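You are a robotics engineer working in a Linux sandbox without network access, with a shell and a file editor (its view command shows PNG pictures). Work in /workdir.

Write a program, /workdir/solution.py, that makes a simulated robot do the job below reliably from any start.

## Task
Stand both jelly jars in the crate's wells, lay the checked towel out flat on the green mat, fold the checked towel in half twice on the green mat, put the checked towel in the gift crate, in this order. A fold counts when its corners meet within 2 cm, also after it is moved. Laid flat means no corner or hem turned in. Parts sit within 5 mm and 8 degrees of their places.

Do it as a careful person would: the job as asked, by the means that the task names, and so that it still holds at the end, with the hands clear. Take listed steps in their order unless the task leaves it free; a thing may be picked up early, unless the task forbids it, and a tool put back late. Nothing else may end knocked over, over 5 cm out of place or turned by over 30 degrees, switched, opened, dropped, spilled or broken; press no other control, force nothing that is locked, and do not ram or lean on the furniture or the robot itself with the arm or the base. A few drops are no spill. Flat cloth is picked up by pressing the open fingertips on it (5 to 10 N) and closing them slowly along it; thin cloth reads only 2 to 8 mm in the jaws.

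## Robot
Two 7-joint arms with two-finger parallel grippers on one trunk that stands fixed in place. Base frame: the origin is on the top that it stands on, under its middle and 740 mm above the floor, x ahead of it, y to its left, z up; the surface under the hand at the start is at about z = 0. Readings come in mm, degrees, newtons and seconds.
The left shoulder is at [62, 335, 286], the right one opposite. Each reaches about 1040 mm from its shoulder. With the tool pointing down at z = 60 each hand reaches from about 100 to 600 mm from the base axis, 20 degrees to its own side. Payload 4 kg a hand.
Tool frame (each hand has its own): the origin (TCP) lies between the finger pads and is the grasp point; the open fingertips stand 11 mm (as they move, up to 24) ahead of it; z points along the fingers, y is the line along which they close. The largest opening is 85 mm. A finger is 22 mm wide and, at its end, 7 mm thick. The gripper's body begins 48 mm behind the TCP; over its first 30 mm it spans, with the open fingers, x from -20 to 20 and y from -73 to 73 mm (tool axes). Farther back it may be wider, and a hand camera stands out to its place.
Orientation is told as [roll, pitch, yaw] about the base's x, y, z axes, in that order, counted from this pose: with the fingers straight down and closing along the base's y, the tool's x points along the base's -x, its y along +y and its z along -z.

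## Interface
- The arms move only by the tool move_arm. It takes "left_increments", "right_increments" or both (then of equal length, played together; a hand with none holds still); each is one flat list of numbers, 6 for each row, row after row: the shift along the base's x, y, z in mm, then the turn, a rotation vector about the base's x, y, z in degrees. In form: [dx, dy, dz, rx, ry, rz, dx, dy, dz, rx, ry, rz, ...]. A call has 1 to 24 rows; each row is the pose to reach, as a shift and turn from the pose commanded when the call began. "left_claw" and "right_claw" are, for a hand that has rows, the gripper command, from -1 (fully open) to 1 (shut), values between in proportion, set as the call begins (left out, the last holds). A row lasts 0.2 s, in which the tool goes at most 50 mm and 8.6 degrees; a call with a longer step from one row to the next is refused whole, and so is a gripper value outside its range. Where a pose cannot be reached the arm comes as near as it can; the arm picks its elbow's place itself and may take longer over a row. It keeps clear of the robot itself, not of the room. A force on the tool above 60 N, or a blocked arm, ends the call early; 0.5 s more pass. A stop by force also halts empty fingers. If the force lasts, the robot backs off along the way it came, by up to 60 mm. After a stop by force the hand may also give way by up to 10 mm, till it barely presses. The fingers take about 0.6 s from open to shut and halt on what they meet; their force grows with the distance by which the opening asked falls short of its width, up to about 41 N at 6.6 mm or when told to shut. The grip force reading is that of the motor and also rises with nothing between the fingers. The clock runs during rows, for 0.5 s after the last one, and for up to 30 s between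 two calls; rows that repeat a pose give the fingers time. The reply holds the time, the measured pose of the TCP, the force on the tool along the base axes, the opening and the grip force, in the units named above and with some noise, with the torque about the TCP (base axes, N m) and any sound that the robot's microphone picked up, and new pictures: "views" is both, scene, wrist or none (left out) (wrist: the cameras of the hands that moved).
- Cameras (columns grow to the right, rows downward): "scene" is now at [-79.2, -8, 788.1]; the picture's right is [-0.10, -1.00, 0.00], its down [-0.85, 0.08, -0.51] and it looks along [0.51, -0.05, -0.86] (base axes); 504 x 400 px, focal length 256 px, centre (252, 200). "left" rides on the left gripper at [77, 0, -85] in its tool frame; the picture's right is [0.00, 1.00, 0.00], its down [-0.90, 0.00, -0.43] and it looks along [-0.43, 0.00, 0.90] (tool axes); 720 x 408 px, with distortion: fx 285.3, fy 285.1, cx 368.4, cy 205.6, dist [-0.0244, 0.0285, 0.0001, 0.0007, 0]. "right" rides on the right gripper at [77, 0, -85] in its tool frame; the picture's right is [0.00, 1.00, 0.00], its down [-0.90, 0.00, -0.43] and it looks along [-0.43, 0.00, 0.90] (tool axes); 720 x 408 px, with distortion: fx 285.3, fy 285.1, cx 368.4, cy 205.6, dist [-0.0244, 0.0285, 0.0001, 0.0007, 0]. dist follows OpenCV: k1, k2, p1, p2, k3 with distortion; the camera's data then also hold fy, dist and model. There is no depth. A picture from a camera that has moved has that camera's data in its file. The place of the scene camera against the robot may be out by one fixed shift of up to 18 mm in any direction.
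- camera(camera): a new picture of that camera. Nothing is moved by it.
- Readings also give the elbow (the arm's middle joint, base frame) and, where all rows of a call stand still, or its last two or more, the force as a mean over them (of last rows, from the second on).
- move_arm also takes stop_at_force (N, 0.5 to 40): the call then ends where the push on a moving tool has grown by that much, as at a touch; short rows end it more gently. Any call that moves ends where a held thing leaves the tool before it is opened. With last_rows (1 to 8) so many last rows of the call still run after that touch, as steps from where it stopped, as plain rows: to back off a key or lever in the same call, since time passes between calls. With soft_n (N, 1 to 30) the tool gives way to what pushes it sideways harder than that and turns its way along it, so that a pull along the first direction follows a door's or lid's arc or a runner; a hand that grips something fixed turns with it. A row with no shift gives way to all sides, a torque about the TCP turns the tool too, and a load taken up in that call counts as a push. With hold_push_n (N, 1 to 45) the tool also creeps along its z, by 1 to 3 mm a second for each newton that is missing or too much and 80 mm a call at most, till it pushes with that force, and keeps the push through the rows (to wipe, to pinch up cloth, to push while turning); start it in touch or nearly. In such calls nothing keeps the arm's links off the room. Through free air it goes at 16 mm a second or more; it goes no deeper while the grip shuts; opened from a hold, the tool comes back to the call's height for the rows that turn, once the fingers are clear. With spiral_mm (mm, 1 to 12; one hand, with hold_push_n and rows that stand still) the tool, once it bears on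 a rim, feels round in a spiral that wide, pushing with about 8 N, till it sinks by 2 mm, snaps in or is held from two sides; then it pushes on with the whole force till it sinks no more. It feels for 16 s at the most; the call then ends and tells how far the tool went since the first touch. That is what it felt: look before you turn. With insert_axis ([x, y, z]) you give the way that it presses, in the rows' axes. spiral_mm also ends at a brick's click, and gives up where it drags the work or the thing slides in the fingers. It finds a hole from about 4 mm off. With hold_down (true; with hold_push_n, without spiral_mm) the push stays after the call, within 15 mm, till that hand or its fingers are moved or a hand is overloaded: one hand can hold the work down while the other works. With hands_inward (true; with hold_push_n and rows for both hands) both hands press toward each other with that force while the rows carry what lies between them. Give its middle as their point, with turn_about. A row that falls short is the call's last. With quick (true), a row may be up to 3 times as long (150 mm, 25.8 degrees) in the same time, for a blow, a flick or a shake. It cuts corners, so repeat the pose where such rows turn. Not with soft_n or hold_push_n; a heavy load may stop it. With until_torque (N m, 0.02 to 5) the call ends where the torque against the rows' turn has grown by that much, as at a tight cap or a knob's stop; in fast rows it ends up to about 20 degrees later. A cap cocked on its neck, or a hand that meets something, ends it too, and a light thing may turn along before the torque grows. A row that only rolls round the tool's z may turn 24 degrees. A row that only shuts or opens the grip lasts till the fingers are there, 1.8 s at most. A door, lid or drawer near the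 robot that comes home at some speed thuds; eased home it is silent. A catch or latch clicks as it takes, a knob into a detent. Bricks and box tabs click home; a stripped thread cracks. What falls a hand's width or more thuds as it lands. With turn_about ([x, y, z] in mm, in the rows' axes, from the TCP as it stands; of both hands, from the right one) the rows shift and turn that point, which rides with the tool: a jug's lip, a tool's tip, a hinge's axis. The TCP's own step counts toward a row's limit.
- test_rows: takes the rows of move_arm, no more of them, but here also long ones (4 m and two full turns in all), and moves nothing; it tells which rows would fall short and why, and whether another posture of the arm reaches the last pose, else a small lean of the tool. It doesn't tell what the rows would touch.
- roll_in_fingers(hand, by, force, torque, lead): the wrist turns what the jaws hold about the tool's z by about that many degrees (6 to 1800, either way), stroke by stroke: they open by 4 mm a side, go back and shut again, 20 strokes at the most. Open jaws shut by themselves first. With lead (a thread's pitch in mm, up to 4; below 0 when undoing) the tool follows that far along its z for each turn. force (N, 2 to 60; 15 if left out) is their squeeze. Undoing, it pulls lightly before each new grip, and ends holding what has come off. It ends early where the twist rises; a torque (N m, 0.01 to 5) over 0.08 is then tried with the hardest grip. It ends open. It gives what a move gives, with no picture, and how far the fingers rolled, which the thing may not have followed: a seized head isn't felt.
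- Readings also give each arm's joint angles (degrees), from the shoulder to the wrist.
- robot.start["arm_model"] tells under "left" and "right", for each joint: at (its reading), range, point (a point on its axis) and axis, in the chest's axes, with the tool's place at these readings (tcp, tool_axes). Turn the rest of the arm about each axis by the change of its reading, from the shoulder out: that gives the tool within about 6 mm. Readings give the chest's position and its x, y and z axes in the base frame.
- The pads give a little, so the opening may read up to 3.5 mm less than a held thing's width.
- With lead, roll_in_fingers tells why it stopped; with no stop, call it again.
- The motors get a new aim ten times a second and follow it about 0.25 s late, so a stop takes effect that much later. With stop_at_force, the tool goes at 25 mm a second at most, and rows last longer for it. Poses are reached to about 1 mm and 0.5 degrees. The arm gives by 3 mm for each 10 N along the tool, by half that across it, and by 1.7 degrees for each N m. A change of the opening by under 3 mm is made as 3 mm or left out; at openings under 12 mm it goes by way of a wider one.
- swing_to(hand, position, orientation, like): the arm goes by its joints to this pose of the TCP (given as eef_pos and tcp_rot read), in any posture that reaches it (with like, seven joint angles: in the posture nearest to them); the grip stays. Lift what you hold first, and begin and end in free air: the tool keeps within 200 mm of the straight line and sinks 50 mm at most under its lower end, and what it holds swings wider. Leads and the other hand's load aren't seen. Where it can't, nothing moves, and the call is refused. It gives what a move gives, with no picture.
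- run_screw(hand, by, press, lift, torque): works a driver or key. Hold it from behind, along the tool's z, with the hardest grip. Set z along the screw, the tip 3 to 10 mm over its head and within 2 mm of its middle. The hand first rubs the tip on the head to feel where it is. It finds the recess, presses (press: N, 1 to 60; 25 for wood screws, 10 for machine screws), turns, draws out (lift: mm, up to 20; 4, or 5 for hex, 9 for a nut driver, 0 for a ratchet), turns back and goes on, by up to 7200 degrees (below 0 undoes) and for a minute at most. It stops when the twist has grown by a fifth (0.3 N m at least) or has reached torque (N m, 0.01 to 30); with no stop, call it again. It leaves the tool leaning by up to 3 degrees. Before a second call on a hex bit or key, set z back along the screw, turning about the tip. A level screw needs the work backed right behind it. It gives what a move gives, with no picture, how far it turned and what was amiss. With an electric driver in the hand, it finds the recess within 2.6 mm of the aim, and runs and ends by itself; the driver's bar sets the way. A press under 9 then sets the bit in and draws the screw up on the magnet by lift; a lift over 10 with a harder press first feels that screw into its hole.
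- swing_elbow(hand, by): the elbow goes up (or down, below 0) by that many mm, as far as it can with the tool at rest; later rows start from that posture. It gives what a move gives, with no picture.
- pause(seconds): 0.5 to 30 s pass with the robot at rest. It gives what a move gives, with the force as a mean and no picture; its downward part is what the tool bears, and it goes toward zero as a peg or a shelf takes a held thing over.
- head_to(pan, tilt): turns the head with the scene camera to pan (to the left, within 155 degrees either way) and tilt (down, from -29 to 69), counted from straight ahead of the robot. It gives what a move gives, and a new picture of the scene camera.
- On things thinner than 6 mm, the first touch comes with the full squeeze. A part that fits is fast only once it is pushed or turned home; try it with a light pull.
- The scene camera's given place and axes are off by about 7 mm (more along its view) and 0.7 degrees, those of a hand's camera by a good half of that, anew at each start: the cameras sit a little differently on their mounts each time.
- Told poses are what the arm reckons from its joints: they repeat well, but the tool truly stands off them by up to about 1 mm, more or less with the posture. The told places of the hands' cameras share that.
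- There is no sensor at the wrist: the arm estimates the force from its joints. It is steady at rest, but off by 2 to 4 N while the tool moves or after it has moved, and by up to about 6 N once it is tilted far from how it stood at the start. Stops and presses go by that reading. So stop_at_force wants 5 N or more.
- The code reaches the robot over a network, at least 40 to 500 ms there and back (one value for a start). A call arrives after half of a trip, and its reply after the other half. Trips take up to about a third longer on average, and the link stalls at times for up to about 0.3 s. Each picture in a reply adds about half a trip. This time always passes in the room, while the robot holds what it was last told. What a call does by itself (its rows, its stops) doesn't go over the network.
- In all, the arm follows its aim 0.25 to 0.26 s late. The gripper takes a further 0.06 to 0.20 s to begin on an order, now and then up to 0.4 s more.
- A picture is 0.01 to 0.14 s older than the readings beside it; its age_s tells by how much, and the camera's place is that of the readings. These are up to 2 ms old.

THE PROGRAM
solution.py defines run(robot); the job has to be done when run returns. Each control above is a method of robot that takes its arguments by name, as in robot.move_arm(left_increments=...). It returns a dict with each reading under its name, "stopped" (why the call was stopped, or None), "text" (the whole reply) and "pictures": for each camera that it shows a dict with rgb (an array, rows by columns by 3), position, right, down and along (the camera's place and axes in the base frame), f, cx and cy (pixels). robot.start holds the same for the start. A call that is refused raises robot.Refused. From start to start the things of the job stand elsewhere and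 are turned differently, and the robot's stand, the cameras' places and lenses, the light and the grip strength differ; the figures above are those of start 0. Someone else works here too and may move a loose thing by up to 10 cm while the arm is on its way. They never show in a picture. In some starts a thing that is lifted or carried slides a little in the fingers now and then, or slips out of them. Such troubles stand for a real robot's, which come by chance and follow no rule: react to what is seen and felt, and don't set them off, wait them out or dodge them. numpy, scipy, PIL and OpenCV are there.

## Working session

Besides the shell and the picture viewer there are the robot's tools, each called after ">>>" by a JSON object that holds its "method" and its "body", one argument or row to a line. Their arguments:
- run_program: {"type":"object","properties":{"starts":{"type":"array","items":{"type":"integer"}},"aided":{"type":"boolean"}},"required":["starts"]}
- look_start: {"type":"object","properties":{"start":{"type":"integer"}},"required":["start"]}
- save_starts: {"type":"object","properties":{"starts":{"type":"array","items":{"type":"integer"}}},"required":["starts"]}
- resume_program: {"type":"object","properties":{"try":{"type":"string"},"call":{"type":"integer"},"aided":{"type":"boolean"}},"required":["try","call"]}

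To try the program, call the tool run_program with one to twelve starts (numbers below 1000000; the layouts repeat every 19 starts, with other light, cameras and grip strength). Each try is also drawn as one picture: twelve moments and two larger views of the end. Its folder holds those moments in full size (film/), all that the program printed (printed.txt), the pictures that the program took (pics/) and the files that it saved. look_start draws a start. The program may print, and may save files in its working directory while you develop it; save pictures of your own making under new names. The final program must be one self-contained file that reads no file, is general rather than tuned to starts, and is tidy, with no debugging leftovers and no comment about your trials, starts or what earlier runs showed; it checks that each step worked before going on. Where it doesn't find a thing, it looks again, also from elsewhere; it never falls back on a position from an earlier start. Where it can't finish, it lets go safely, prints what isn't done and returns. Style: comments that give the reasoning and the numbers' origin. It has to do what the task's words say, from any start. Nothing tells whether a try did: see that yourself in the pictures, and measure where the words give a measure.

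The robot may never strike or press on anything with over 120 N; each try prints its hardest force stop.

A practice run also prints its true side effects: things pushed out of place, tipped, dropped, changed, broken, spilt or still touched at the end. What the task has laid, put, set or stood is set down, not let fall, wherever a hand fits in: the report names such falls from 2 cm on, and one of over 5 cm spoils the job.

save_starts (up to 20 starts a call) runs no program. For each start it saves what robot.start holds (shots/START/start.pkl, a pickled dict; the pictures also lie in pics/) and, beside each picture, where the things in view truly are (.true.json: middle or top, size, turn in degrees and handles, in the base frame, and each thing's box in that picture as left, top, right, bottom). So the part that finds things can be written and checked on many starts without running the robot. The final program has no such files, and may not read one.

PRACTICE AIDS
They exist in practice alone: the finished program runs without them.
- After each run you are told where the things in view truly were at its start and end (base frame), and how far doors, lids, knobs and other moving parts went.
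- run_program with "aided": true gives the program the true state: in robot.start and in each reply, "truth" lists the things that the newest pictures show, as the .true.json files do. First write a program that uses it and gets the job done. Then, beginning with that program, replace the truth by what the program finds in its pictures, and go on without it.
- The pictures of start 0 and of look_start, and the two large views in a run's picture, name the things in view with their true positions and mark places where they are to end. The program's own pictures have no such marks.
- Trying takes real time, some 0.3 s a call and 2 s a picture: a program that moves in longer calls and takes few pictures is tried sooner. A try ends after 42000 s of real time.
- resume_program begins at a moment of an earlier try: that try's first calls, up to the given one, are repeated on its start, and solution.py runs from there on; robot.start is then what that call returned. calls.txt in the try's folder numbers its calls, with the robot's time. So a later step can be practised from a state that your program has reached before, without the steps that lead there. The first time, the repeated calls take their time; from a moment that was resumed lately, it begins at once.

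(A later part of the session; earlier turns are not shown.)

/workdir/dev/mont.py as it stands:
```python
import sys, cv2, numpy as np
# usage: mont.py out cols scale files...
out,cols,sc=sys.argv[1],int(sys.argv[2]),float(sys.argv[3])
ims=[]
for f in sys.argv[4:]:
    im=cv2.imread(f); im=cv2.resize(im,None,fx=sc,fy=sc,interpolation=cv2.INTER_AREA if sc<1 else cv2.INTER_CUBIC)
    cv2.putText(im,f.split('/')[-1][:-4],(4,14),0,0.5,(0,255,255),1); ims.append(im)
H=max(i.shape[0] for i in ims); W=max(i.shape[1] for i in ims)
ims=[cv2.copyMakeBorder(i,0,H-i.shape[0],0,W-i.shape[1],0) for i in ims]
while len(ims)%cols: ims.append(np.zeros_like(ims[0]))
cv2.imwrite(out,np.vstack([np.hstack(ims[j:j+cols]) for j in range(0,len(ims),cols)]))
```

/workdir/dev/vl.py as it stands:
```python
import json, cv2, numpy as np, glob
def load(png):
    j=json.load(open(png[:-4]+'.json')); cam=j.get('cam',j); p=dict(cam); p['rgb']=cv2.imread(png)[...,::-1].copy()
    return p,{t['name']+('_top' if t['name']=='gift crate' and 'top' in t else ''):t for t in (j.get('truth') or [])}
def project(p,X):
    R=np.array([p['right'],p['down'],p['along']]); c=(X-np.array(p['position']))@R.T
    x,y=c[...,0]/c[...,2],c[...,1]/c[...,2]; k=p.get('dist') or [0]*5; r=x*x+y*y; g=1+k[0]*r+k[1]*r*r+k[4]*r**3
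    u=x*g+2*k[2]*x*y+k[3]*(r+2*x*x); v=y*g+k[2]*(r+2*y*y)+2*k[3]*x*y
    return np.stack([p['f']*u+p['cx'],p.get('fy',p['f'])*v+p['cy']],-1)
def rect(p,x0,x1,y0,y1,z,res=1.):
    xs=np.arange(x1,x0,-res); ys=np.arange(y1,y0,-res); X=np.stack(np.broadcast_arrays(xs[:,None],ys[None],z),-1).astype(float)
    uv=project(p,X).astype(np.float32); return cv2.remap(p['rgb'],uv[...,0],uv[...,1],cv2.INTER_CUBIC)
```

```bash
cd /workdir; for k in 8 10 11 4 14; do echo == $k; awk '/STOCK/{f=1} f' runs/097_start$k/log.txt | grep -vE "look.try_move|let_go" | sed -E 's/ +/ /g; s/array//g' | cut -c1-210 | head -$([ $k = 8 ] && echo 9 || echo 24); done; echo == 5; tail -18 runs/097_start5/log.txt | cut -c1-150
```

```text
== 8
STOCK ([1], [], [([579.2, 119.7]), ([577.5, 122.2]), ([576.5, 119.1])]) [([582.0, 112.0, 28.0], 90, -154.0), ([442.0, 18.0, 46.0], 0, -151.0)]
NOTE fallen [578.3 121.5 296.6]
44 stand_both.pick_fallen t 147.1 {'left_claw': -0.51} l:[586. 105. 67.8 117. -0.2 0.4] F[1.0, -1.3, -1.8] w64.0 q[175 -57 127 46 10]
45 stand_both.pick_fallen t 150.1 {'stop_at_force': 10} l:[586.3 105.8 12.5 116.4 -0.1 -0.3] F[1.2, -2.0, -0.4] w64.0 q[175 -63 126 53 6]
46 pick_fallen.shut t 152.2 {'left_claw': 1.0} l:[586.1 105.7 13. 116.3 0.4 -0.3] F[0.3, -0.8, -0.3] w55.7 q[175 -63 126 52 7]
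47 stand_both.stand_up t 155.1 l:[551.5 53.5 130.4 135.9 0.1 0.1] F[2.7, 2.1, -4.0] w55.7 q[175 -68 94 67 -26]
PRINT Trying a jar again: the left hand fell short
STOCK ([1], [], [([556.3, 80.3]), ([553.9, 82.1]), ([554.6, 78.4])]) [([560.0, 75.0, 28.0], 90, -134.0), ([442.0, 18.0, 46.0], 0, -151.0)]
NOTE fallen [553.9 82.9 315. ]
== 10
STOCK ([1], [], [([511.5, 87. ]), ([513.8, 89.2]), ([513. , 89.2])]) [([440.0, 20.0, 46.0], 0, -52.0), ([512.0, 97.0, 28.0], 90, -1.0)]
NOTE fallen [513.8 87.8 90. ]
38 stand_both.pick_fallen t 115.6 {'left_claw': -0.51} l:[514.1 106.8 68. 89.8 -0.2 -0.1] F[0.7, -0.1, -0.5] w64.4 q[ 55 48 50 -41 98]
39 stand_both.pick_fallen t 118.1 {'stop_at_force': 10} STOP stopped in row 5 (left hand): the force on the tool changed l:[514.2 105.8 34.2 89.8 0. 0.2] F[-0.2, -0.2, 1.6] w64.4 q[ 53 50 47 -43 99]
NOTE torque [0.15, -0.22, -0.19] [-1. 0.]
40 stand_both.pick_fallen t 119.9 l:[493.9 105.2 41.2 90.3 0.2 0.1] F[0.7, 0.8, 2.8] w64.8 q[ 55 48 47 -43 98]
41 stand_both.pick_fallen t 121.3 {'stop_at_force': 10} STOP stopped in row 2 (left hand): the force on the tool changed l:[496.4 105.3 34.9 90.3 -0.3 0.3] F[-0.3, -0.9, 3.1] w64.4 q[ 55 48 46 -43 99]
NOTE torque [0.05, 0.19, 0.02] [-1. 0.]
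42 stand_both.pick_fallen t 122.9 l:[515. 105.9 40.5 90.2 0.1 0.2] F[0.5, 0.1, 1.7] w64.4 q[ 53 49 46 -42 98]
43 stand_both.pick_fallen t 124.2 {'stop_at_force': 10} STOP stopped in row 2 (left hand): the force on the tool changed l:[514.1 106.2 34.2 89.7 0.2 -0.2] F[-0.5, 0.4, 3.5] w64.4 q[ 52 50 45 -42 98]
NOTE torque [-0.11, 0.18, -0.08] [-1. 0.]
44 stand_both.pick_fallen t 126.0 l:[533.5 104.9 45.1 90.1 -0. 0.3] F[-2.2, -0.1, 9.9] w65.2 q[ 50 50 45 -41 97]
PRINT Trying a jar again: the fingers cannot get round the jar
STOCK ([1], [], [([515.9, 84.9]), ([518.5, 86.3]), ([516.8, 86.2])]) [([440.0, 20.0, 46.0], 0, -52.0), ([517.0, 95.0, 27.0], 90, 176.0)]
NOTE fallen [519. 85.5 90. ]
55 stand_both.pick_fallen t 159.6 {'left_claw': -0.51} l:[518.8 103.4 67.6 90. -0.1 0. ] F[0.5, 1.5, 1.7] w64.4 q[175 -50 129 44 30]
56 stand_both.pick_fallen t 162.4 {'stop_at_force': 10} l:[519.9 104.2 13.6 90. -0.1 0.1] F[3.2, 0.7, 2.9] w64.0 q[175 -56 129 51 25]
57 pick_fallen.shut t 164.0 {'left_claw': 1.0} l:[519.5 103.7 13.6 89.9 0.2 -0. ] F[0.3, -1.6, 2.4] w55.6 q[175 -57 129 51 26]
58 stand_both.stand_up t 166.6 l:[490.3 37. 130.2 76.1 -0.3 0.4] F[0.5, 0.6, -1.6] w55.6 q[175 -65 94 65 23]
PRINT Trying a jar again: the left hand fell short
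STOCK ([1], [], []) [([434.0, 21.0, 46.0], 0, -50.0), ([12019.0, -6964.0, -60744.0], 95, 145.0)]
PRINT Not done a jar is not in its well
== 11
STOCK ([1], [], [([277.5, 296.2]), ([279., 294.]), ([281.2, 292.5]), ([277.5, 298.5])]) [([389.0, 69.0, 46.0], 0, 95.0), ([276.0, 282.0, 28.0], 90, -179.0)]
NOTE fallen [279. 292.5 270. ]
40 stand_both.pick_fallen t 114.2 {'left_claw': -0.51} l:[277.4 275.2 68.2 90.1 8.7 -2.8] F[-2.0, 1.5, 0.9] w64.5 q[142 -39 109 47 20]
41 stand_both.pick_fallen t 117.0 {'stop_at_force': 10} l:[275.2 275. 13.5 90.1 8.7 -2.2] F[-1.0, 1.4, 1.7] w64.5 q[150 -45 122 62 10]
42 pick_fallen.shut t 118.6 {'left_claw': 1.0} l:[276.3 274.9 13.6 90.1 8.4 -2.2] F[-1.0, 0.9, 1.3] w55.6 q[150 -45 122 62 10]
43 stand_both.stand_up t 122.7 l:[323.3 43.4 130.7 164.1 4.4 0.1] F[-1.4, 1.2, -2.2] w55.6 q[175 -54 94 52 -81]
44 stand_both.stand_up t 123.4 l:[323.5 44.6 117.2 164.1 4.4 0.2] F[-1.0, 0.6, 0.6] w55.6 q[175 -57 93 55 -84]
PRINT Trying a jar again: the left hand fell short
STOCK ([1], [], [([208.1, 173.4]), ([209. , 171.9]), ([205.7, 167.6]), ([206.8, 174.4]), ([212.2, 178.6])]) [([391.0, 69.0, 46.0], 0, 97.0), ([216.0, 184.0, 33.0], 90, -36.0)]
NOTE fallen [212.8 176.5 55.3]
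56 stand_both.pick_fallen t 157.4 {'left_claw': -0.51} l:[220.4 193. 67.7 55.2 8.8 -7.5] F[-3.0, 0.6, -0.1] w64.0 q[169 -37 113 43 34]
57 stand_both.pick_fallen t 160.2 {'stop_at_force': 10} l:[221.1 193.4 14.2 55.4 8.2 -7.7] F[-2.5, 0.5, 0.5] w64.0 q[175 -48 118 61 17]
58 pick_fallen.shut t 161.8 {'left_claw': 1.0} l:[221. 193.7 14.5 55.4 8.2 -7.8] F[-3.4, 1.0, 3.7] w55.6 q[175 -48 118 61 17]
59 stand_both.stand_up t 164.2 l:[259.6 106.3 84.2 48.9 5.6 -5.5] F[-2.8, 2.1, -2.2] w55.6 q[175 -58 93 56 19]
PRINT Trying a jar again: the left hand fell short
STOCK ([1], [], [([261.7, 100.4]), ([262.6, 101.2]), ([267.4, 105.5])]) [([391.0, 69.0, 46.0], 0, 97.0), ([272.0, 112.0, 33.0], 90, -38.0)]
NOTE fallen [268. 104.3 52.6]
71 stand_both.pick_fallen t 200.4 {'left_claw': -0.51} l:[278.8 118. 68.2 52.6 0.1 -0.1] F[-1.4, 0.1, 0.3] w64.5 q[173 -40 110 55 25]
72 stand_both.pick_fallen t 203.2 {'stop_at_force': 10} l:[279.2 119.1 13.3 52.7 -0. 0.1] F[-1.9, 0.6, 0.3] w64.5 q[175 -55 109 75 8]
73 pick_fallen.shut t 204.8 {'left_claw': 1.0} l:[279.3 119.4 13. 52.7 -0.2 0.1] F[-1.5, 0.5, 1.3] w54.9 q[175 -55 109 75 8]
74 stand_both.stand_up t 206.6 l:[295.1 70.7 82.8 48.6 0.2 0.1] F[-0.9, 0.0, -1.3] w54.9 q[175 -57 93 63 19]
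PRINT Trying a jar again: the left hand fell short
STOCK ([1], [], [([198.8, 179. ]), ([203.2, 179.5]), ([191.9, 174.7]), ([196.1, 177.9]), ([204.2, 179.8])]) [([391.0, 69.0, 46.0], 0, 97.0), ([215.0, 182.0, 33.0], 90, 108.0)]
NOTE fallen [208.1 180.4 18.4]
== 4
STOCK ([1], [], [([435.6, 338.7]), ([437.6, 336.7]), ([438., 340.]), ([431.6, 341.6]), ([431.6, 335.1]), ([438. , 352.5]), ([440.9, 340.5])]) [([421.0, 58.0, 46.0], 0, 168.0), ([445.0, 330.0, 28.0], 90, 40.0)]
NOTE fallen [438.7 338.5 309.8]
39 stand_both.pick_fallen t 117.2 {'left_claw': -0.51} l:[449.5 325.6 67.3 129.5 0.2 -0.7] F[-0.3, 0.1, 2.3] w64.1 q[ 39 39 57 -43 93]
40 stand_both.pick_fallen t 120.0 {'stop_at_force': 10} l:[450.9 323.6 12.8 129.9 -0.1 0. ] F[-1.7, -0.5, 2.9] w64.1 q[ 34 44 49 -52 99]
41 pick_fallen.shut t 122.0 {'left_claw': 1.0} l:[450.6 323.4 13.3 130. -0. 0.4] F[-0.2, 0.0, 2.7] w55.6 q[ 33 44 49 -52 100]
42 stand_both.stand_up t 127.4 l:[ 405.2 -110.7 106. 217.2 -0.2 -0.5] F[-0.8, -0.5, -1.5] w55.6 q[ 85 62 77 -60 -49]
43 stand_both.stand_up t 128.8 l:[ 404.5 -110.3 33.8 217.2 -0.2 -0.6] F[-0.2, -0.5, -0.2] w55.6 q[ 85 68 74 -65 -46]
44 stand_both.stand_up t 130.6 {'stop_at_force': 8} STOP stopped in row 3 (left hand): the force on the tool changed l:[ 404.8 -111. 16.4 217.7 -0.1 -0.1] F[-1.2, -0.1, -0.7] w55.6 q[ 85 69 73 -67 -46]
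45 stand_both.stand_up t 132.2 {'left_claw': -0.69} l:[ 404.8 -111.1 16.4 217.7 -0.1 -0.1] F[-1.1, 0.2, 1.9] w72.7 q[ 85 69 73 -67 -46]
46 stand_both.stand_up t 135.2 l:[ 396.1 -117.2 19.5 217.2 35.7 27.4] F[0.8, 0.0, 1.9] w72.7 q[ 52 72 50 -80 -29]
47 stand_up.shut t 136.8 {'left_claw': 1.0} l:[ 396.1 -117.5 20.3 217.4 35.5 27.6] F[-0.5, 0.4, 3.6] w55.3 q[ 52 72 50 -80 -29]
48 stand_both.stand_up t 141.7 l:[ 413.2 -104.4 59.4 217.7 -35.8 -27.5] F[-0.3, 0.9, -3.2] w54.7 q[ 97 68 50 -2 -102]
49 stand_both.stand_up t 143.4 {'stop_at_force': 8} STOP stopped in row 4 (left hand): the force on the tool changed l:[ 413. -104.5 42.5 217.7 -35.6 -27.4] F[-2.6, -0.4, -1.8] w54.7 q[ 96 69 50 -3 -103]
STOCK ([1], [([ 410.5, -108.8])], []) [([421.0, 58.0, 46.0], 0, 168.0), ([411.0, -105.0, 43.0], 0, 72.0)]
53 stand_both.pick t 154.4 {'left_claw': -1.0} l:[ 410.8 -109. 160. 128.4 -0. -0. ] F[-0.4, 1.4, 2.5] w85.1 q[ 66 41 29 -20 14]
54 stand_both.pick t 155.9 {'left_claw': -1.0} l:[ 406. -106.8 86.1 127.9 -0. -0. ] F[-1.5, 0.3, 2.4] w85.1 q[ 66 45 26 -21 16]
55 pick.grasp t 157.0 l:[ 409.9 -103.3 84.1 128.4 -0. -0. ] F[-1.5, -1.3, 2.0] w85.1 q[ 65 45 26 -21 16]
56 pick.grasp t 159.3 {'stop_at_force': 12} l:[ 410.4 -103.1 40.7 128.4 -0. -0. ] F[0.2, -0.9, 3.3] w85.1 q[ 65 49 25 -24 18]
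57 grasp.shut t 161.1 {'left_claw': 1.0} l:[ 410. -103.4 40.9 128.4 -0.2 -0.1] F[0.4, -1.0, 2.2] w54.7 q[ 65 49 26 -23 18]
58 stand_both.seat t 162.5 l:[ 410.2 -103.2 158.5 128.4 -0.1 -0.1] F[0.2, 0.1, -2.9] w54.7 q[ 66 41 29 -19 15]
59 stand_both.seat t 165.5 l:[425.3 194.3 156.9 178.6 -0. -0. ] F[-1.1, -0.6, 0.3] w54.7 q[ 54 23 46 -20 3]
60 stand_both.seat t 166.8 l:[426.4 193.6 111. 178.5 -0. -0. ] F[0.7, -0.8, -0.4] w54.7 q[ 51 28 42 -25 7]
61 stand_both.seat t 170.2 {'stop_at_force': 8} STOP stopped in row 10 (left hand): the force on the tool changed l:[426.3 194.1 51. 178.5 -0. -0.5] F[-1.7, -1.1, -0.7] w54.7 q[ 47 35 38 -33 13]
STOCK ([], [], []) [([421.0, 58.0, 46.0], 0, 168.0), ([429.0, 194.0, 46.0], 0, 122.0)]
== 14
STOCK ([1], [], [([522.2, 131.9]), ([519.8, 129.8]), ([524.2, 129. ])]) [([391.0, 69.0, 46.0], 0, 124.0), ([509.0, 129.0, 28.0], 90, 92.0)]
NOTE fallen [519.9 131.1 182.1]
41 stand_both.pick_fallen t 137.6 {'left_claw': -0.51} l:[501.4 130. 67.5 182. -0.2 -0.1] F[-0.3, 0.2, 0.6] w64.1 q[172 -47 131 42 -59]
42 stand_both.pick_fallen t 140.7 {'stop_at_force': 10} l:[502. 130.8 13.7 182. 0.3 -0.1] F[0.1, -0.6, 0.7] w64.1 q[174 -52 134 47 -63]
43 pick_fallen.shut t 142.7 {'left_claw': 1.0} l:[502. 130.7 14. 182. 0.2 -0.1] F[-0.5, -0.6, 1.1] w54.8 q[174 -52 134 47 -63]
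44 stand_both.stand_up t 144.7 STOP stopped in row 5 (left hand): the held thing left the tool; l:[501.9 130.5 118.8 181.9 -0. 0.1] F[-0.6, -1.2, 0.1] w0.0 q[169 -44 125 39 -57]
PRINT Trying a jar again: stopped in row 5 (left hand): the held thing left the tool; the commanded pose is now the measured one
STOCK ([1], [], [([517.4, 136.4]), ([513.8, 134.2]), ([518.2, 134.2])]) [([391.0, 69.0, 46.0], 0, 124.0), ([503.0, 133.0, 28.0], 90, 93.0)]
NOTE fallen [514.6 135.6 183. ]
55 stand_both.pick_fallen t 185.1 {'left_claw': -0.51} l:[496.5 135.4 67.3 183. 0.2 0.1] F[0.0, -0.5, -0.1] w64.4 q[172 -46 132 40 -59]
56 stand_both.pick_fallen t 188.2 {'stop_at_force': 10} l:[496.5 133.9 13.4 182.9 0.2 0.1] F[0.6, -0.2, 1.0] w64.4 q[173 -52 133 48 -65]
57 pick_fallen.shut t 190.4 {'left_claw': 1.0} l:[496.5 134. 13.4 182.9 0.1 0.1] F[-0.6, -0.1, 2.1] w54.8 q[173 -52 133 48 -65]
58 stand_both.stand_up t 194.2 l:[439.2 32.6 130.7 120.6 -0.1 0.5] F[-0.2, -0.2, -2.9] w54.8 q[175 -63 92 63 -29]
59 stand_both.stand_up t 195.8 l:[441.9 33.2 83.8 121.3 -0.6 0.6] F[0.5, -1.0, -1.3] w54.8 q[175 -68 94 69 -32]
PRINT Trying a jar again: the left hand fell short
STOCK ([1], [], [([524.2, 61.5]), ([524.1, 65.6]), ([523., 61.])]) [([387.0, 71.0, 46.0], 0, 122.0), ([519.0, 73.0, 28.0], 90, -156.0)]
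NOTE fallen [523.8 65.1 114. ]
71 stand_both.pick_fallen t 237.8 {'left_claw': -0.51} l:[516. 81.4 67.9 114.2 -0.2 0.1] F[0.5, -1.0, 0.6] w64.4 q[172 -58 115 56 -3]
72 stand_both.pick_fallen t 241.0 {'stop_at_force': 10} l:[516.4 81.7 13.2 113.8 0.2 0.1] F[0.2, 0.3, 1.0] w64.4 q[174 -63 119 60 -5]
73 pick_fallen.shut t 243.1 {'left_claw': 1.0} l:[516.5 81.7 13.4 113.8 0.1 0. ] F[0.3, 1.0, 2.0] w55.7 q[174 -63 119 60 -5]
74 stand_both.stand_up t 245.3 l:[478.1 36.7 82.6 94.5 0.1 0. ] F[-0.2, 0.6, -1.4] w55.1 q[175 -71 93 70 0]
PRINT Trying a jar again: the left hand fell short
STOCK ([1], [], [([456.5, 16.6]), ([458.8, 20.3]), ([455.3, 18. ])]) [([387.0, 71.0, 46.0], 0, 122.0), ([455.0, 29.0, 27.0], 90, -176.0)]
NOTE fallen [457.1 20.1 94.4]
== 5
16 seat t 53.7 {'stop_at_force': 8} STOP stopped in row 10 (left hand): the force on the tool changed l:[438.8 119.6  46.  180.1   0.1   0.2] F[-0.2, 
17 let_go.try_move t 55.1 {'left_claw': -0.84}  l:[438.9 119.6  46.  180.1   0.1   0.2] F[-0.2, -0.2, 0.0] w78.5  q[ 22  35  -8   7 -36]
18 let_go.try_move t 56.5   l:[439.6 119.9 140.1 180.1   0.1   0.3] F[-0.5, 0.7, -0.7] w78.5  q[ 21  26 -10   5 -33]
19 look.try_move t 59.1 {'left_claw': -1.0, 'right_claw': -1.0}  l:[399.1 246.1 298.5 180.  -12.   -0.1] F[0.1, -1.1, -1.2] w85.2  q[ 11  -2  -5   3 -
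20 look.try_move t 64.0 {'left_claw': -1.0, 'right_claw': -1.0}  l:[330.5 336.6 310.6  89.9  -0.3  10.3] F[-0.7, -1.5, -0.5] w85.2  q[  2  -4  15  -9 
21 pick t 69.2 {'left_claw': -1.0}  l:[274.  434.5 159.2 205.    4.7   2.5] F[-0.6, -1.1, 0.3] w85.2  q[-9  5 18 -2  4]
22 pick t 71.3 {'left_claw': -1.0}  l:[275.2 434.7 260.2 205.1   4.6   2. ] F[-0.2, -0.1, -1.1] w85.2  q[-7 -4 16  1  0]
Traceback (most recent call last):
  File "solution.py", line 2018, in run
    _run(_Proxy(robot))
    ~~~~^^^^^^^^^^^^^^^
  File "solution.py", line 2041, in _run
    jars.pick(loose[0], [])
    ~~~~~~~~~^^^^^^^^^^^^^^
  File "solution.py", line 1084, in pick
    raise Setback("the jar is not where it was seen")
<run_path>.Setback: the jar is not where it was seen
```

```bash
cd /workdir; python3 dev/mont.py /tmp/m.png 2 1 runs/097_start5/p020*left.png runs/097_start5/p021*left.png runs/097_start5/p022*left.png runs/097_start10/p037*left.png; cat dev/tlid.py; sed -n '/^58 /,/STOCK/p' runs/097_start10/log.txt | cut -c1-200 | head -6
```

```text
import sys,time,json,glob; sys.path.insert(0,'/workdir/dev')
exec(''.join(open(f).read() for f in sorted(glob.glob('/workdir/src/[01]*.py'))))
from vl import load
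ims=[]
for k in (1,2,6,8,14,16):
    T=json.load(open(f'/workdir/shots/{k}/pics/000_scene.true.json'))['things']
    J=np.array([t['centre'][:2] for t in T if 'jar' in t['name']]); row=[]
    for f in sorted(glob.glob(f'/workdir/runs/004_start{k}/pics/0*_left.png')):
        v=View(load(f)[0],'left')
        for j in J:
            p=Plan(v,j-45,j+45,82,0.5)
            if p.seen[90,90] and len(row)<5 and v.place[2]>170:
                im=p.rgb[...,::-1].astype(np.uint8).copy(); cv2.putText(im,f[-12:-9]+f' {v.place[2]:.0f}',(2,12),0,.4,(0,255,255))
                s=cv2.applyColorMap(np.clip(share(p.rgb,(.5,.5,-1))*255,0,255).astype(np.uint8),cv2.COLORMAP_TURBO); row.append(np.hstack([im,s]))
    row+=[row[0]*0]*(5-len(row)); ims.append(np.hstack(row))
cv2.imwrite('/workdir/view/a.png',np.vstack(ims))
58 stand_both.stand_up t 166.6   l:[490.3  37.  130.2  76.1  -0.3   0.4] F[0.5, 0.6, -1.6] w55.6  q[175 -65  94  65  23]
PRINT Trying a jar again: the left hand fell short
59 let_go.try_move t 169.4 {'stop_at_force': 8} STOP stopped in row 7 (left hand): the force on the tool changed  l:[491.6  37.4  86.9  76.4  -0.4   0.6] F[-1.0, -0.4, -2.2] w55.6  q[175 -68  97  68  
60 let_go.try_move t 170.8 {'left_claw': -0.84}  l:[491.1  37.5  87.2  76.4   0.1   0.5] F[0.7, -0.3, 1.8] w78.8  q[175 -68  96  67  22]
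61 let_go.try_move t 171.8   l:[490.6  37.3 140.8  75.9  -0.2   0.1] F[-1.3, -0.9, -0.1] w78.8  q[175 -64  93  64  24]
62 look.try_move t 176.6 {'left_claw': -1.0, 'right_claw': -1.0}  l:[399.6 146.9 297.7 180.2 -12.    0.1] F[1.5, 0.3, 2.1] w85.2  q[141 -25  81  36 -67] r:[ 419.9 -479.4  259.9  -89.9   -0.1    0.1] F
```

View /tmp/m.png

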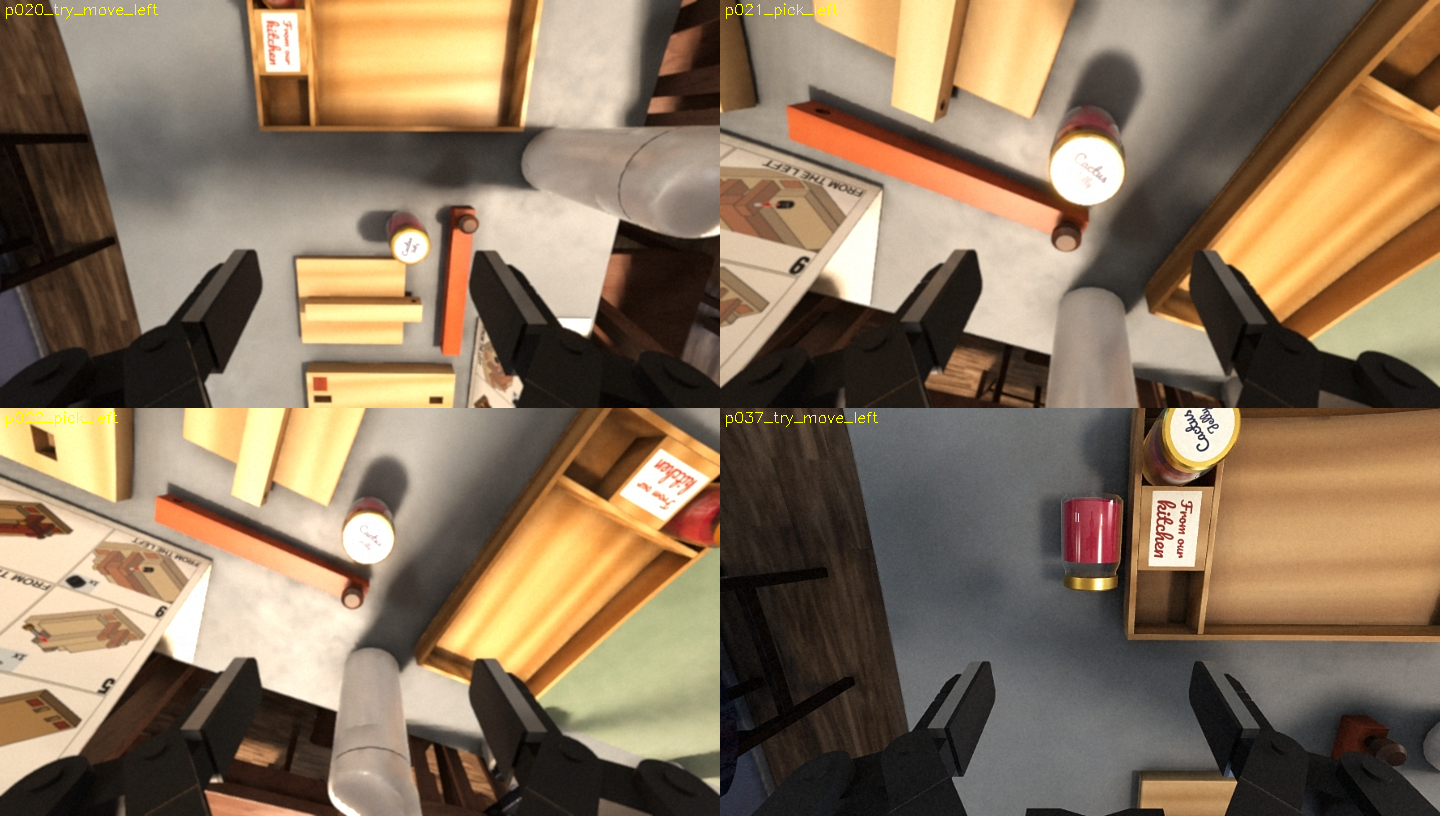

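```bash
cd /workdir; wc -l src/*.py; cat dev/build.sh; cat src/00_head.py src/10_view.py
```

```text
   57 src/00_head.py
  270 src/10_view.py
    2 src/15_kinds.py
  298 src/20_towel.py
  200 src/30_arms.py
  161 src/40_bench.py
  218 src/50_jars.py
  382 src/60_cloth.py
  311 src/65_fold.py
   39 src/70_run.py
 1938 total
#!/bin/bash
# build.sh [setup file]: with a setup file, a development build
cd /workdir
if [ -n "$1" ]; then cat src/*.py dev/draw.py dev/hook.py $1 > solution.py; else cat src/*.py > solution.py; fi
python3 -m py_compile solution.py && wc -l solution.py
"""Stand two jars in the crate's wells, spread the towel on the mat, fold it twice
and lay it in the crate. Lengths are in mm, angles in degrees, all in the base frame."""

import itertools

import cv2
import numpy as np
from scipy import ndimage
from scipy.optimize import least_squares
from scipy.spatial.transform import Rotation


class Box:
    """A kind of rectangular thing: its size, and the mix in which it stands out
    from the grey table by at least twice `contrast`."""

    def __init__(self, size, height, mix, contrast):
        self.size, self.height, self.mix, self.contrast = np.array(size), height, mix, contrast


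WORK_AREA = ((0, -750), (800, 600))
FINGER_SHADOWS = [np.array([
    (232, 242), (278, 242), (278, 305), (232, 400), (505, 400), (452, 305), (452, 242), (498, 242),
    (545, 305), (600, 322), (720, 385), (720, 408), (0, 408), (0, 385), (130, 322), (185, 305)])]
LABEL_RADIUS, LID_RADIUS = 21.0, 25.5

PERIOD = 36.0

HEM_PHASE = 13.7
TOWEL_LONG, TOWEL_SHORT = 436.0, 297.0
STRIPE_DEPTHS = np.array([TOWEL_LONG, TOWEL_SHORT]) / 2 % PERIOD + PERIOD / 4

NEAR_RIGHT, FAR_RIGHT, FAR_LEFT, NEAR_LEFT = range(4)

HANDS = ("left", "right")
SIDE = {"left": 1, "right": -1}
SHOULDERS = {hand: np.array([62.0, 335 * SIDE[hand], 286]) for hand in HANDS}
FINGERS_DOWN = np.diag([-1.0, 1, -1])
FINGER = 23.0
WRIST = 310.0
CAMERA = np.array([77.0, 0, -85])
CAMERA_TILT = 25.5
NEAREST, FARTHEST = 272.0, 700.0
OPEN = 85.0
TRAVEL = 140.0

JAR_RADIUS, JAR_HEIGHT, JAR_GRASP = 28.0, 82.0, 41.0
JAR_SLIDE = 30.0
JELLY_MIDDLE, FALLEN_GRASP = 31.0, 49.0
CRATE_FLOOR = 5.0
WELLS = np.array([(136.5, -67), (136.5, 67)])
BAY_MIDDLE, BAY_SIZE = np.array([-34.0, 0]), np.array([267.0, 196])


class Setback(Exception):
    """A step did not come off; the message says what was seen or felt."""

# ---------------------------------------------------------------- pictures

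def unit(v):
    v = np.asarray(v, float)
    return v / (np.linalg.norm(v, axis=-1, keepdims=True) + 1e-12)


def heading(degrees):
    return np.array([np.cos(np.radians(degrees)), np.sin(np.radians(degrees))])


def bearing(v):
    return np.degrees(np.arctan2(v[1], v[0]))


def left_of(v):
    return np.asarray(v)[..., ::-1] * [-1, 1]


def dist(a, b):
    return np.linalg.norm(np.subtract(a, b), axis=-1)


def at_height(xy, z):
    xy = np.asarray(xy, float)
    return np.concatenate([xy, np.broadcast_to(z, xy.shape[:-1])[..., None]], -1)


def placed(pose, local):
    """Table points from points in the frame of a thing at pose (x, y, turn)."""
    along = heading(pose[2])
    return pose[:2] + np.asarray(local, float) @ [along, left_of(along)]


def local_to(pose, xy):
    along = heading(pose[2])
    return (np.asarray(xy, float) - pose[:2]) @ np.array([along, left_of(along)]).T


def wrapped(degrees, middle=0):
    return (degrees - middle + 180) % 360 - 180 + middle


def disc(radius):
    return cv2.getStructuringElement(cv2.MORPH_ELLIPSE, (2 * int(radius) + 1,) * 2)


def blur(image, sigma):
    return cv2.GaussianBlur(np.asarray(image, np.float32), (0, 0), sigma)


class View:
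    """A picture and its camera. Colours are compared as logarithms of channel
    ratios, which shadows and exposure leave alone."""

    def __init__(self, picture, camera, mount=np.zeros(6)):
        self.camera = camera
        self.told_place = np.array(picture["position"], float)
        self.told_axes = np.array([picture[k] for k in ("right", "down", "along")], float)
        self.focal = np.array([picture["f"], picture.get("fy", picture["f"])])
        self.centre = np.array([picture["cx"], picture["cy"]])
        self.lens = list(picture.get("dist", [0.0] * 5))
        self.rgb = np.asarray(picture["rgb"], np.float32)
        self.clear = np.ones(self.rgb.shape[:2], np.float32)
        if camera != "scene":
            for finger in FINGER_SHADOWS:
                cv2.fillPoly(self.clear, [finger], 0.0)
        self.set_mount(mount)

    def set_mount(self, mount):
        """Correct the told pose by a shift (mm) and turn (degrees) in camera axes."""
        self.place = self.told_place + mount[:3] @ self.told_axes
        self.axes = Rotation.from_rotvec(mount[3:], degrees=True).as_matrix() @ self.told_axes

    def pixels(self, points):
        ray = (points - self.place) @ self.axes.T
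        x, y = np.moveaxis(ray[..., :2] / np.maximum(ray[..., 2:], 1.0), -1, 0)
        k1, k2, p1, p2, k3 = self.lens
        r = np.minimum(x * x + y * y, 4.0)
        radial = 1 + r * (k1 + r * (k2 + r * k3))
        return self.centre + self.focal * np.stack(
            [x * radial + 2 * p1 * x * y + p2 * (r + 2 * x * x),
             y * radial + 2 * p2 * x * y + p1 * (r + 2 * y * y)], -1)

    def sample(self, points):
        """The colours at a 2-D array of base points, and which of them are in sight."""
        uv = self.pixels(points).astype(np.float32)
        rgb = cv2.remap(self.rgb, uv, None, cv2.INTER_LINEAR, borderMode=cv2.BORDER_REPLICATE)
        return rgb, cv2.remap(self.clear, uv, None, cv2.INTER_LINEAR) > 0.99


def log_ratio(rgb, over, under):
    # The offset keeps the grain of dark pixels from looking like colour.
    return np.log((rgb[..., over] + 6) / (rgb[..., under] + 6))


def share(rgb, mix):
    """A mix of the channels relative to the brightness."""
    return rgb @ np.float32(mix) / (rgb.mean(-1) + 6)


class Plan:
    """A view redrawn as seen from straight above on the plane at height z;
    columns run along x and rows along y."""

    def __init__(self, view, low, high, z, step):
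        self.low, self.step = np.array(low, float), step
        xs, ys = (np.arange(a, b, step) for a, b in zip(low, high))
        self.xy = np.stack(np.meshgrid(xs, ys), -1)
        self.rgb, self.seen = view.sample(at_height(self.xy, z))

    def read(self, image, xy):
        index = (np.asarray(xy) - self.low) / self.step
        flat = ndimage.map_coordinates(np.asarray(image, np.float32),
                                       index.reshape(-1, 2).T[::-1], order=1)
        return flat.reshape(index.shape[:-1])

    def inside(self, pose, size):
        return (np.abs(local_to(pose, self.xy)) < np.asarray(size) / 2).all(-1)


# ---------------------------------------------------------------- mat, crate and jars

def find_box(view, kind):
    """The rough pose of the mat or the crate: a patch of its size and colour
    with another colour all round it. None if there is none in the picture."""
    plan = Plan(view, *WORK_AREA, kind.height / 2, 5.0)
    tone = share(plan.rgb, kind.mix)
    vote = np.where(plan.seen, np.clip(tone / kind.contrast - 1, -1, 1), 0)
    reach = np.arange(-70, 71) * plan.step
    grid = np.stack(np.meshgrid(reach, reach), -1)
    best, pose = 0.8, None
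    for turn in range(-45, 46, 5):
        out = np.abs(grid @ np.array([heading(turn), left_of(heading(turn))]).T) - kind.size / 2
        patch, border = out.max(-1) < 0, np.abs(out.max(-1) - 20) < 12
        score = cv2.filter2D(vote, -1, patch / patch.sum() - border / border.sum(),
                             borderType=cv2.BORDER_CONSTANT)
        if score.max() > best:
            best, pose = score.max(), np.r_[plan.xy.reshape(-1, 2)[score.argmax()], turn]
    return pose


def box_outline(kind):
    """Points along a box's upper outer edge in its own frame, and their outward normals."""
    points, normals = [], []
    for normal in np.array([[1.0, 0], [0, 1], [-1, 0], [0, -1]]):
        half = np.abs(left_of(normal)) @ kind.size / 2 - 12
        run = np.arange(-half, half, 8.0)[:, None]
        points += list(normal * kind.size / 2 + run * left_of(normal))
        normals += [normal] * len(run)
    return np.array(points), np.array(normals)


def find_steps(view, mix, points, outward, z, reach, least):
    """How far along `outward` from each point a mix of the channels drops most
    steeply, and whether it drops there by the share `least` of the brightness."""
    offsets = np.arange(-reach - 4, reach + 4.1, 0.5)
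    rgb, seen = view.sample(at_height(points[:, None] + offsets[:, None] * outward[:, None], z))
    level = ndimage.gaussian_filter1d(rgb @ np.float32(mix), 2, axis=1)
    drop = level[:, :-10] - level[:, 10:]
    # The centre of the slope, unlike its peak, stays put in a grainy picture.
    slope = np.maximum(-np.gradient(level, axis=1), 0) ** 2
    slope *= np.abs(np.arange(len(offsets)) - 5 - drop.argmax(1)[:, None]) <= 6
    good = seen.all(1) & (drop.max(1) > least * rgb.mean((1, 2)))
    return slope @ offsets / (slope.sum(1) + 1e-9), good


def fit_boxes(views, boxes, mounts=None):
    """Refine the poses in `boxes` (kind: pose) on their outlines in the views and,
    if `mounts` is given, the hand cameras' mounting errors with them: seen from
    opposite sides, a mounting error shifts an outline in opposite directions.
    Returns for each box how many points fit to a pixel, in the direction that has fewer."""
    kinds, cameras = list(boxes), list(mounts or {})

    def unpack(x):
        for i, kind in enumerate(kinds):
            boxes[kind] = x[3 * i:3 * i + 3].copy()
        for camera, mount in zip(cameras, x[3 * len(kinds):].reshape(-1, 6)):
            mounts[camera] = mount.copy()
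        for view in views:
            if view.camera in cameras:
                view.set_mount(mounts[view.camera])

    def misfits(x):
        unpack(x)
        return [((view.pixels(at_height(placed(boxes[kind], local), z)) - found) * across).sum(-1)
                for view, kind, local, z, found, across in edges]

    def residuals(x):
        # The cameras are told to within about 4 mm and 0.4 degrees.
        prior = x[3 * len(kinds):].reshape(-1, 6) / [3, 3, 5, 0.4, 0.4, 0.4]
        misfit = np.concatenate(misfits(x))
        return np.r_[misfit / (1 + (misfit / slack) ** 2) ** 0.35, prior.ravel()]

    x = np.concatenate([boxes[k] for k in kinds] + [mounts[c] for c in cameras])
    for reach, slack in ((22, 4.0), (8, 1.0), (4, 0.5)):
        edges = []
        for view, kind in itertools.product(views, kinds):
            local, normals = box_outline(kind)
            points = placed(boxes[kind], local)
            outward = placed(boxes[kind], normals) - boxes[kind][:2]
            # Where the camera sees a wall from outside, the outline is that wall's foot.
            z = kind.height * (((view.place[:2] - points) * outward).sum(1) < 0)
            shift, good = find_steps(view, kind.mix, points, outward, z[:, None], reach, kind.contrast)
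            found = points + shift[:, None] * outward
            uv = view.pixels(at_height(found, z))
            across = left_of(unit(view.pixels(at_height(found + left_of(outward), z)) - uv))
            edges.append((view, kind, local[good], z[good], uv[good], across[good]))
        if sum(len(edge[2]) for edge in edges) < 20:
            return dict.fromkeys(kinds, 0)
        x = least_squares(residuals, x, x_scale="jac", max_nfev=15).x
    fitting = {kind: np.zeros(2) for kind in kinds}
    for (_, kind, local, *_), misfit in zip(edges, misfits(x)):
        fitting[kind] += (np.abs(local[np.abs(misfit) < 1]) == kind.size / 2).sum(0)
    return {kind: counts.min() for kind, counts in fitting.items()}


def find_lids(view, z):
    """The centres of the jar lids at height z: a white label in a gold ring. Glare
    can bleach part of the ring, and there the white ends at the lid's edge instead."""
    plan = Plan(view, *WORK_AREA, z, 2.0)
    yellow = share(plan.rgb, (0.5, 0.5, -1))
    x, y = np.meshgrid(*[np.arange(-15, 16) * plan.step] * 2)
    radius, sector = np.hypot(x, y), (np.arctan2(y, x) / np.pi * 4) // 1 % 8
    gold = []
    for k in range(8):
        ring = (sector == k) & (radius > LABEL_RADIUS) & (radius < LID_RADIUS)
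        label = (sector == k) & (np.abs(radius - LABEL_RADIUS + 6) < 3)
        gold.append(cv2.filter2D(yellow, -1, ring / ring.sum() - label / label.sum()))
    gold = np.sort(gold, 0)
    score = np.minimum(gold, 0.4).mean(0) * (gold[0] > -0.1)
    score *= cv2.erode(plan.seen.astype(np.uint8), disc(13))
    spokes = heading(np.arange(0, 360, 7.5)).T
    nudges = np.stack(np.meshgrid(*[np.arange(-6, 6.1, 0.25)] * 2), -1).reshape(-1, 1, 2)
    lids = []
    for centre in plan.xy[(score > 0.12) & (score == cv2.dilate(score, disc(15)))]:
        for _ in range(2):
            start = centre + (LABEL_RADIUS + 2) * spokes
            shift, good = find_steps(view, (-0.2, 0, 1), start, spokes, z, 5, 0.1)
            radii = dist(start + shift[:, None] * spokes, centre + nudges)
            off = np.minimum(np.abs(radii - LABEL_RADIUS), np.abs(radii - LID_RADIUS) + 0.2)
            best = (np.minimum(off, 1.5) ** 2 * good).sum(1).argmin()
            centre = centre + nudges[best, 0]
        if (good & (off[best] < 1.2)).mean() > 0.65 and all(dist(centre, c) > 30 for c in lids):
            lids.append(centre)
    return lids



def find_fallen(view):
    """The poses of jars that lie on their sides: the middle of a patch of jelly, which is
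    bluer than any other red here, and the bearing of that side of it which has the gold lid."""
    plan = Plan(view, *WORK_AREA, JAR_RADIUS + 8, 1.5)
    jelly = ((blur(share(plan.rgb, (0.5, -2, 1.5)), 1) > 0.4) & plan.seen).astype(np.uint8)
    # Closing bridges the streaks of glare on the glass.
    jelly = cv2.morphologyEx(cv2.morphologyEx(jelly, cv2.MORPH_OPEN, disc(1)), cv2.MORPH_CLOSE, disc(4))
    gold = share(plan.rgb, (0, 1, -1))
    band = np.stack(np.meshgrid(np.arange(-2, 3), np.arange(-16, 17, 2)), -1)
    poses = []
    for contour in cv2.findContours(jelly, cv2.RETR_EXTERNAL, cv2.CHAIN_APPROX_NONE)[0]:
        middle, size, turn = cv2.minAreaRect(np.float32(plan.low + contour * plan.step))
        if min(size) > 38 and max(size) < 100:
            ways = [np.r_[middle, turn + quarter] for quarter in range(0, 360, 90)]
            # Wood is golden too, but only the lid lies beyond a dark neck.
            profiles = [[plan.read(gold, placed(way, band + (out, 0))).mean() for out in range(28, 62, 2)]
                        for way in ways]
            rises = (profiles - np.minimum.accumulate(profiles, 1)).max(1)
            poses.append(ways[rises.argmax()])
    return poses
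```

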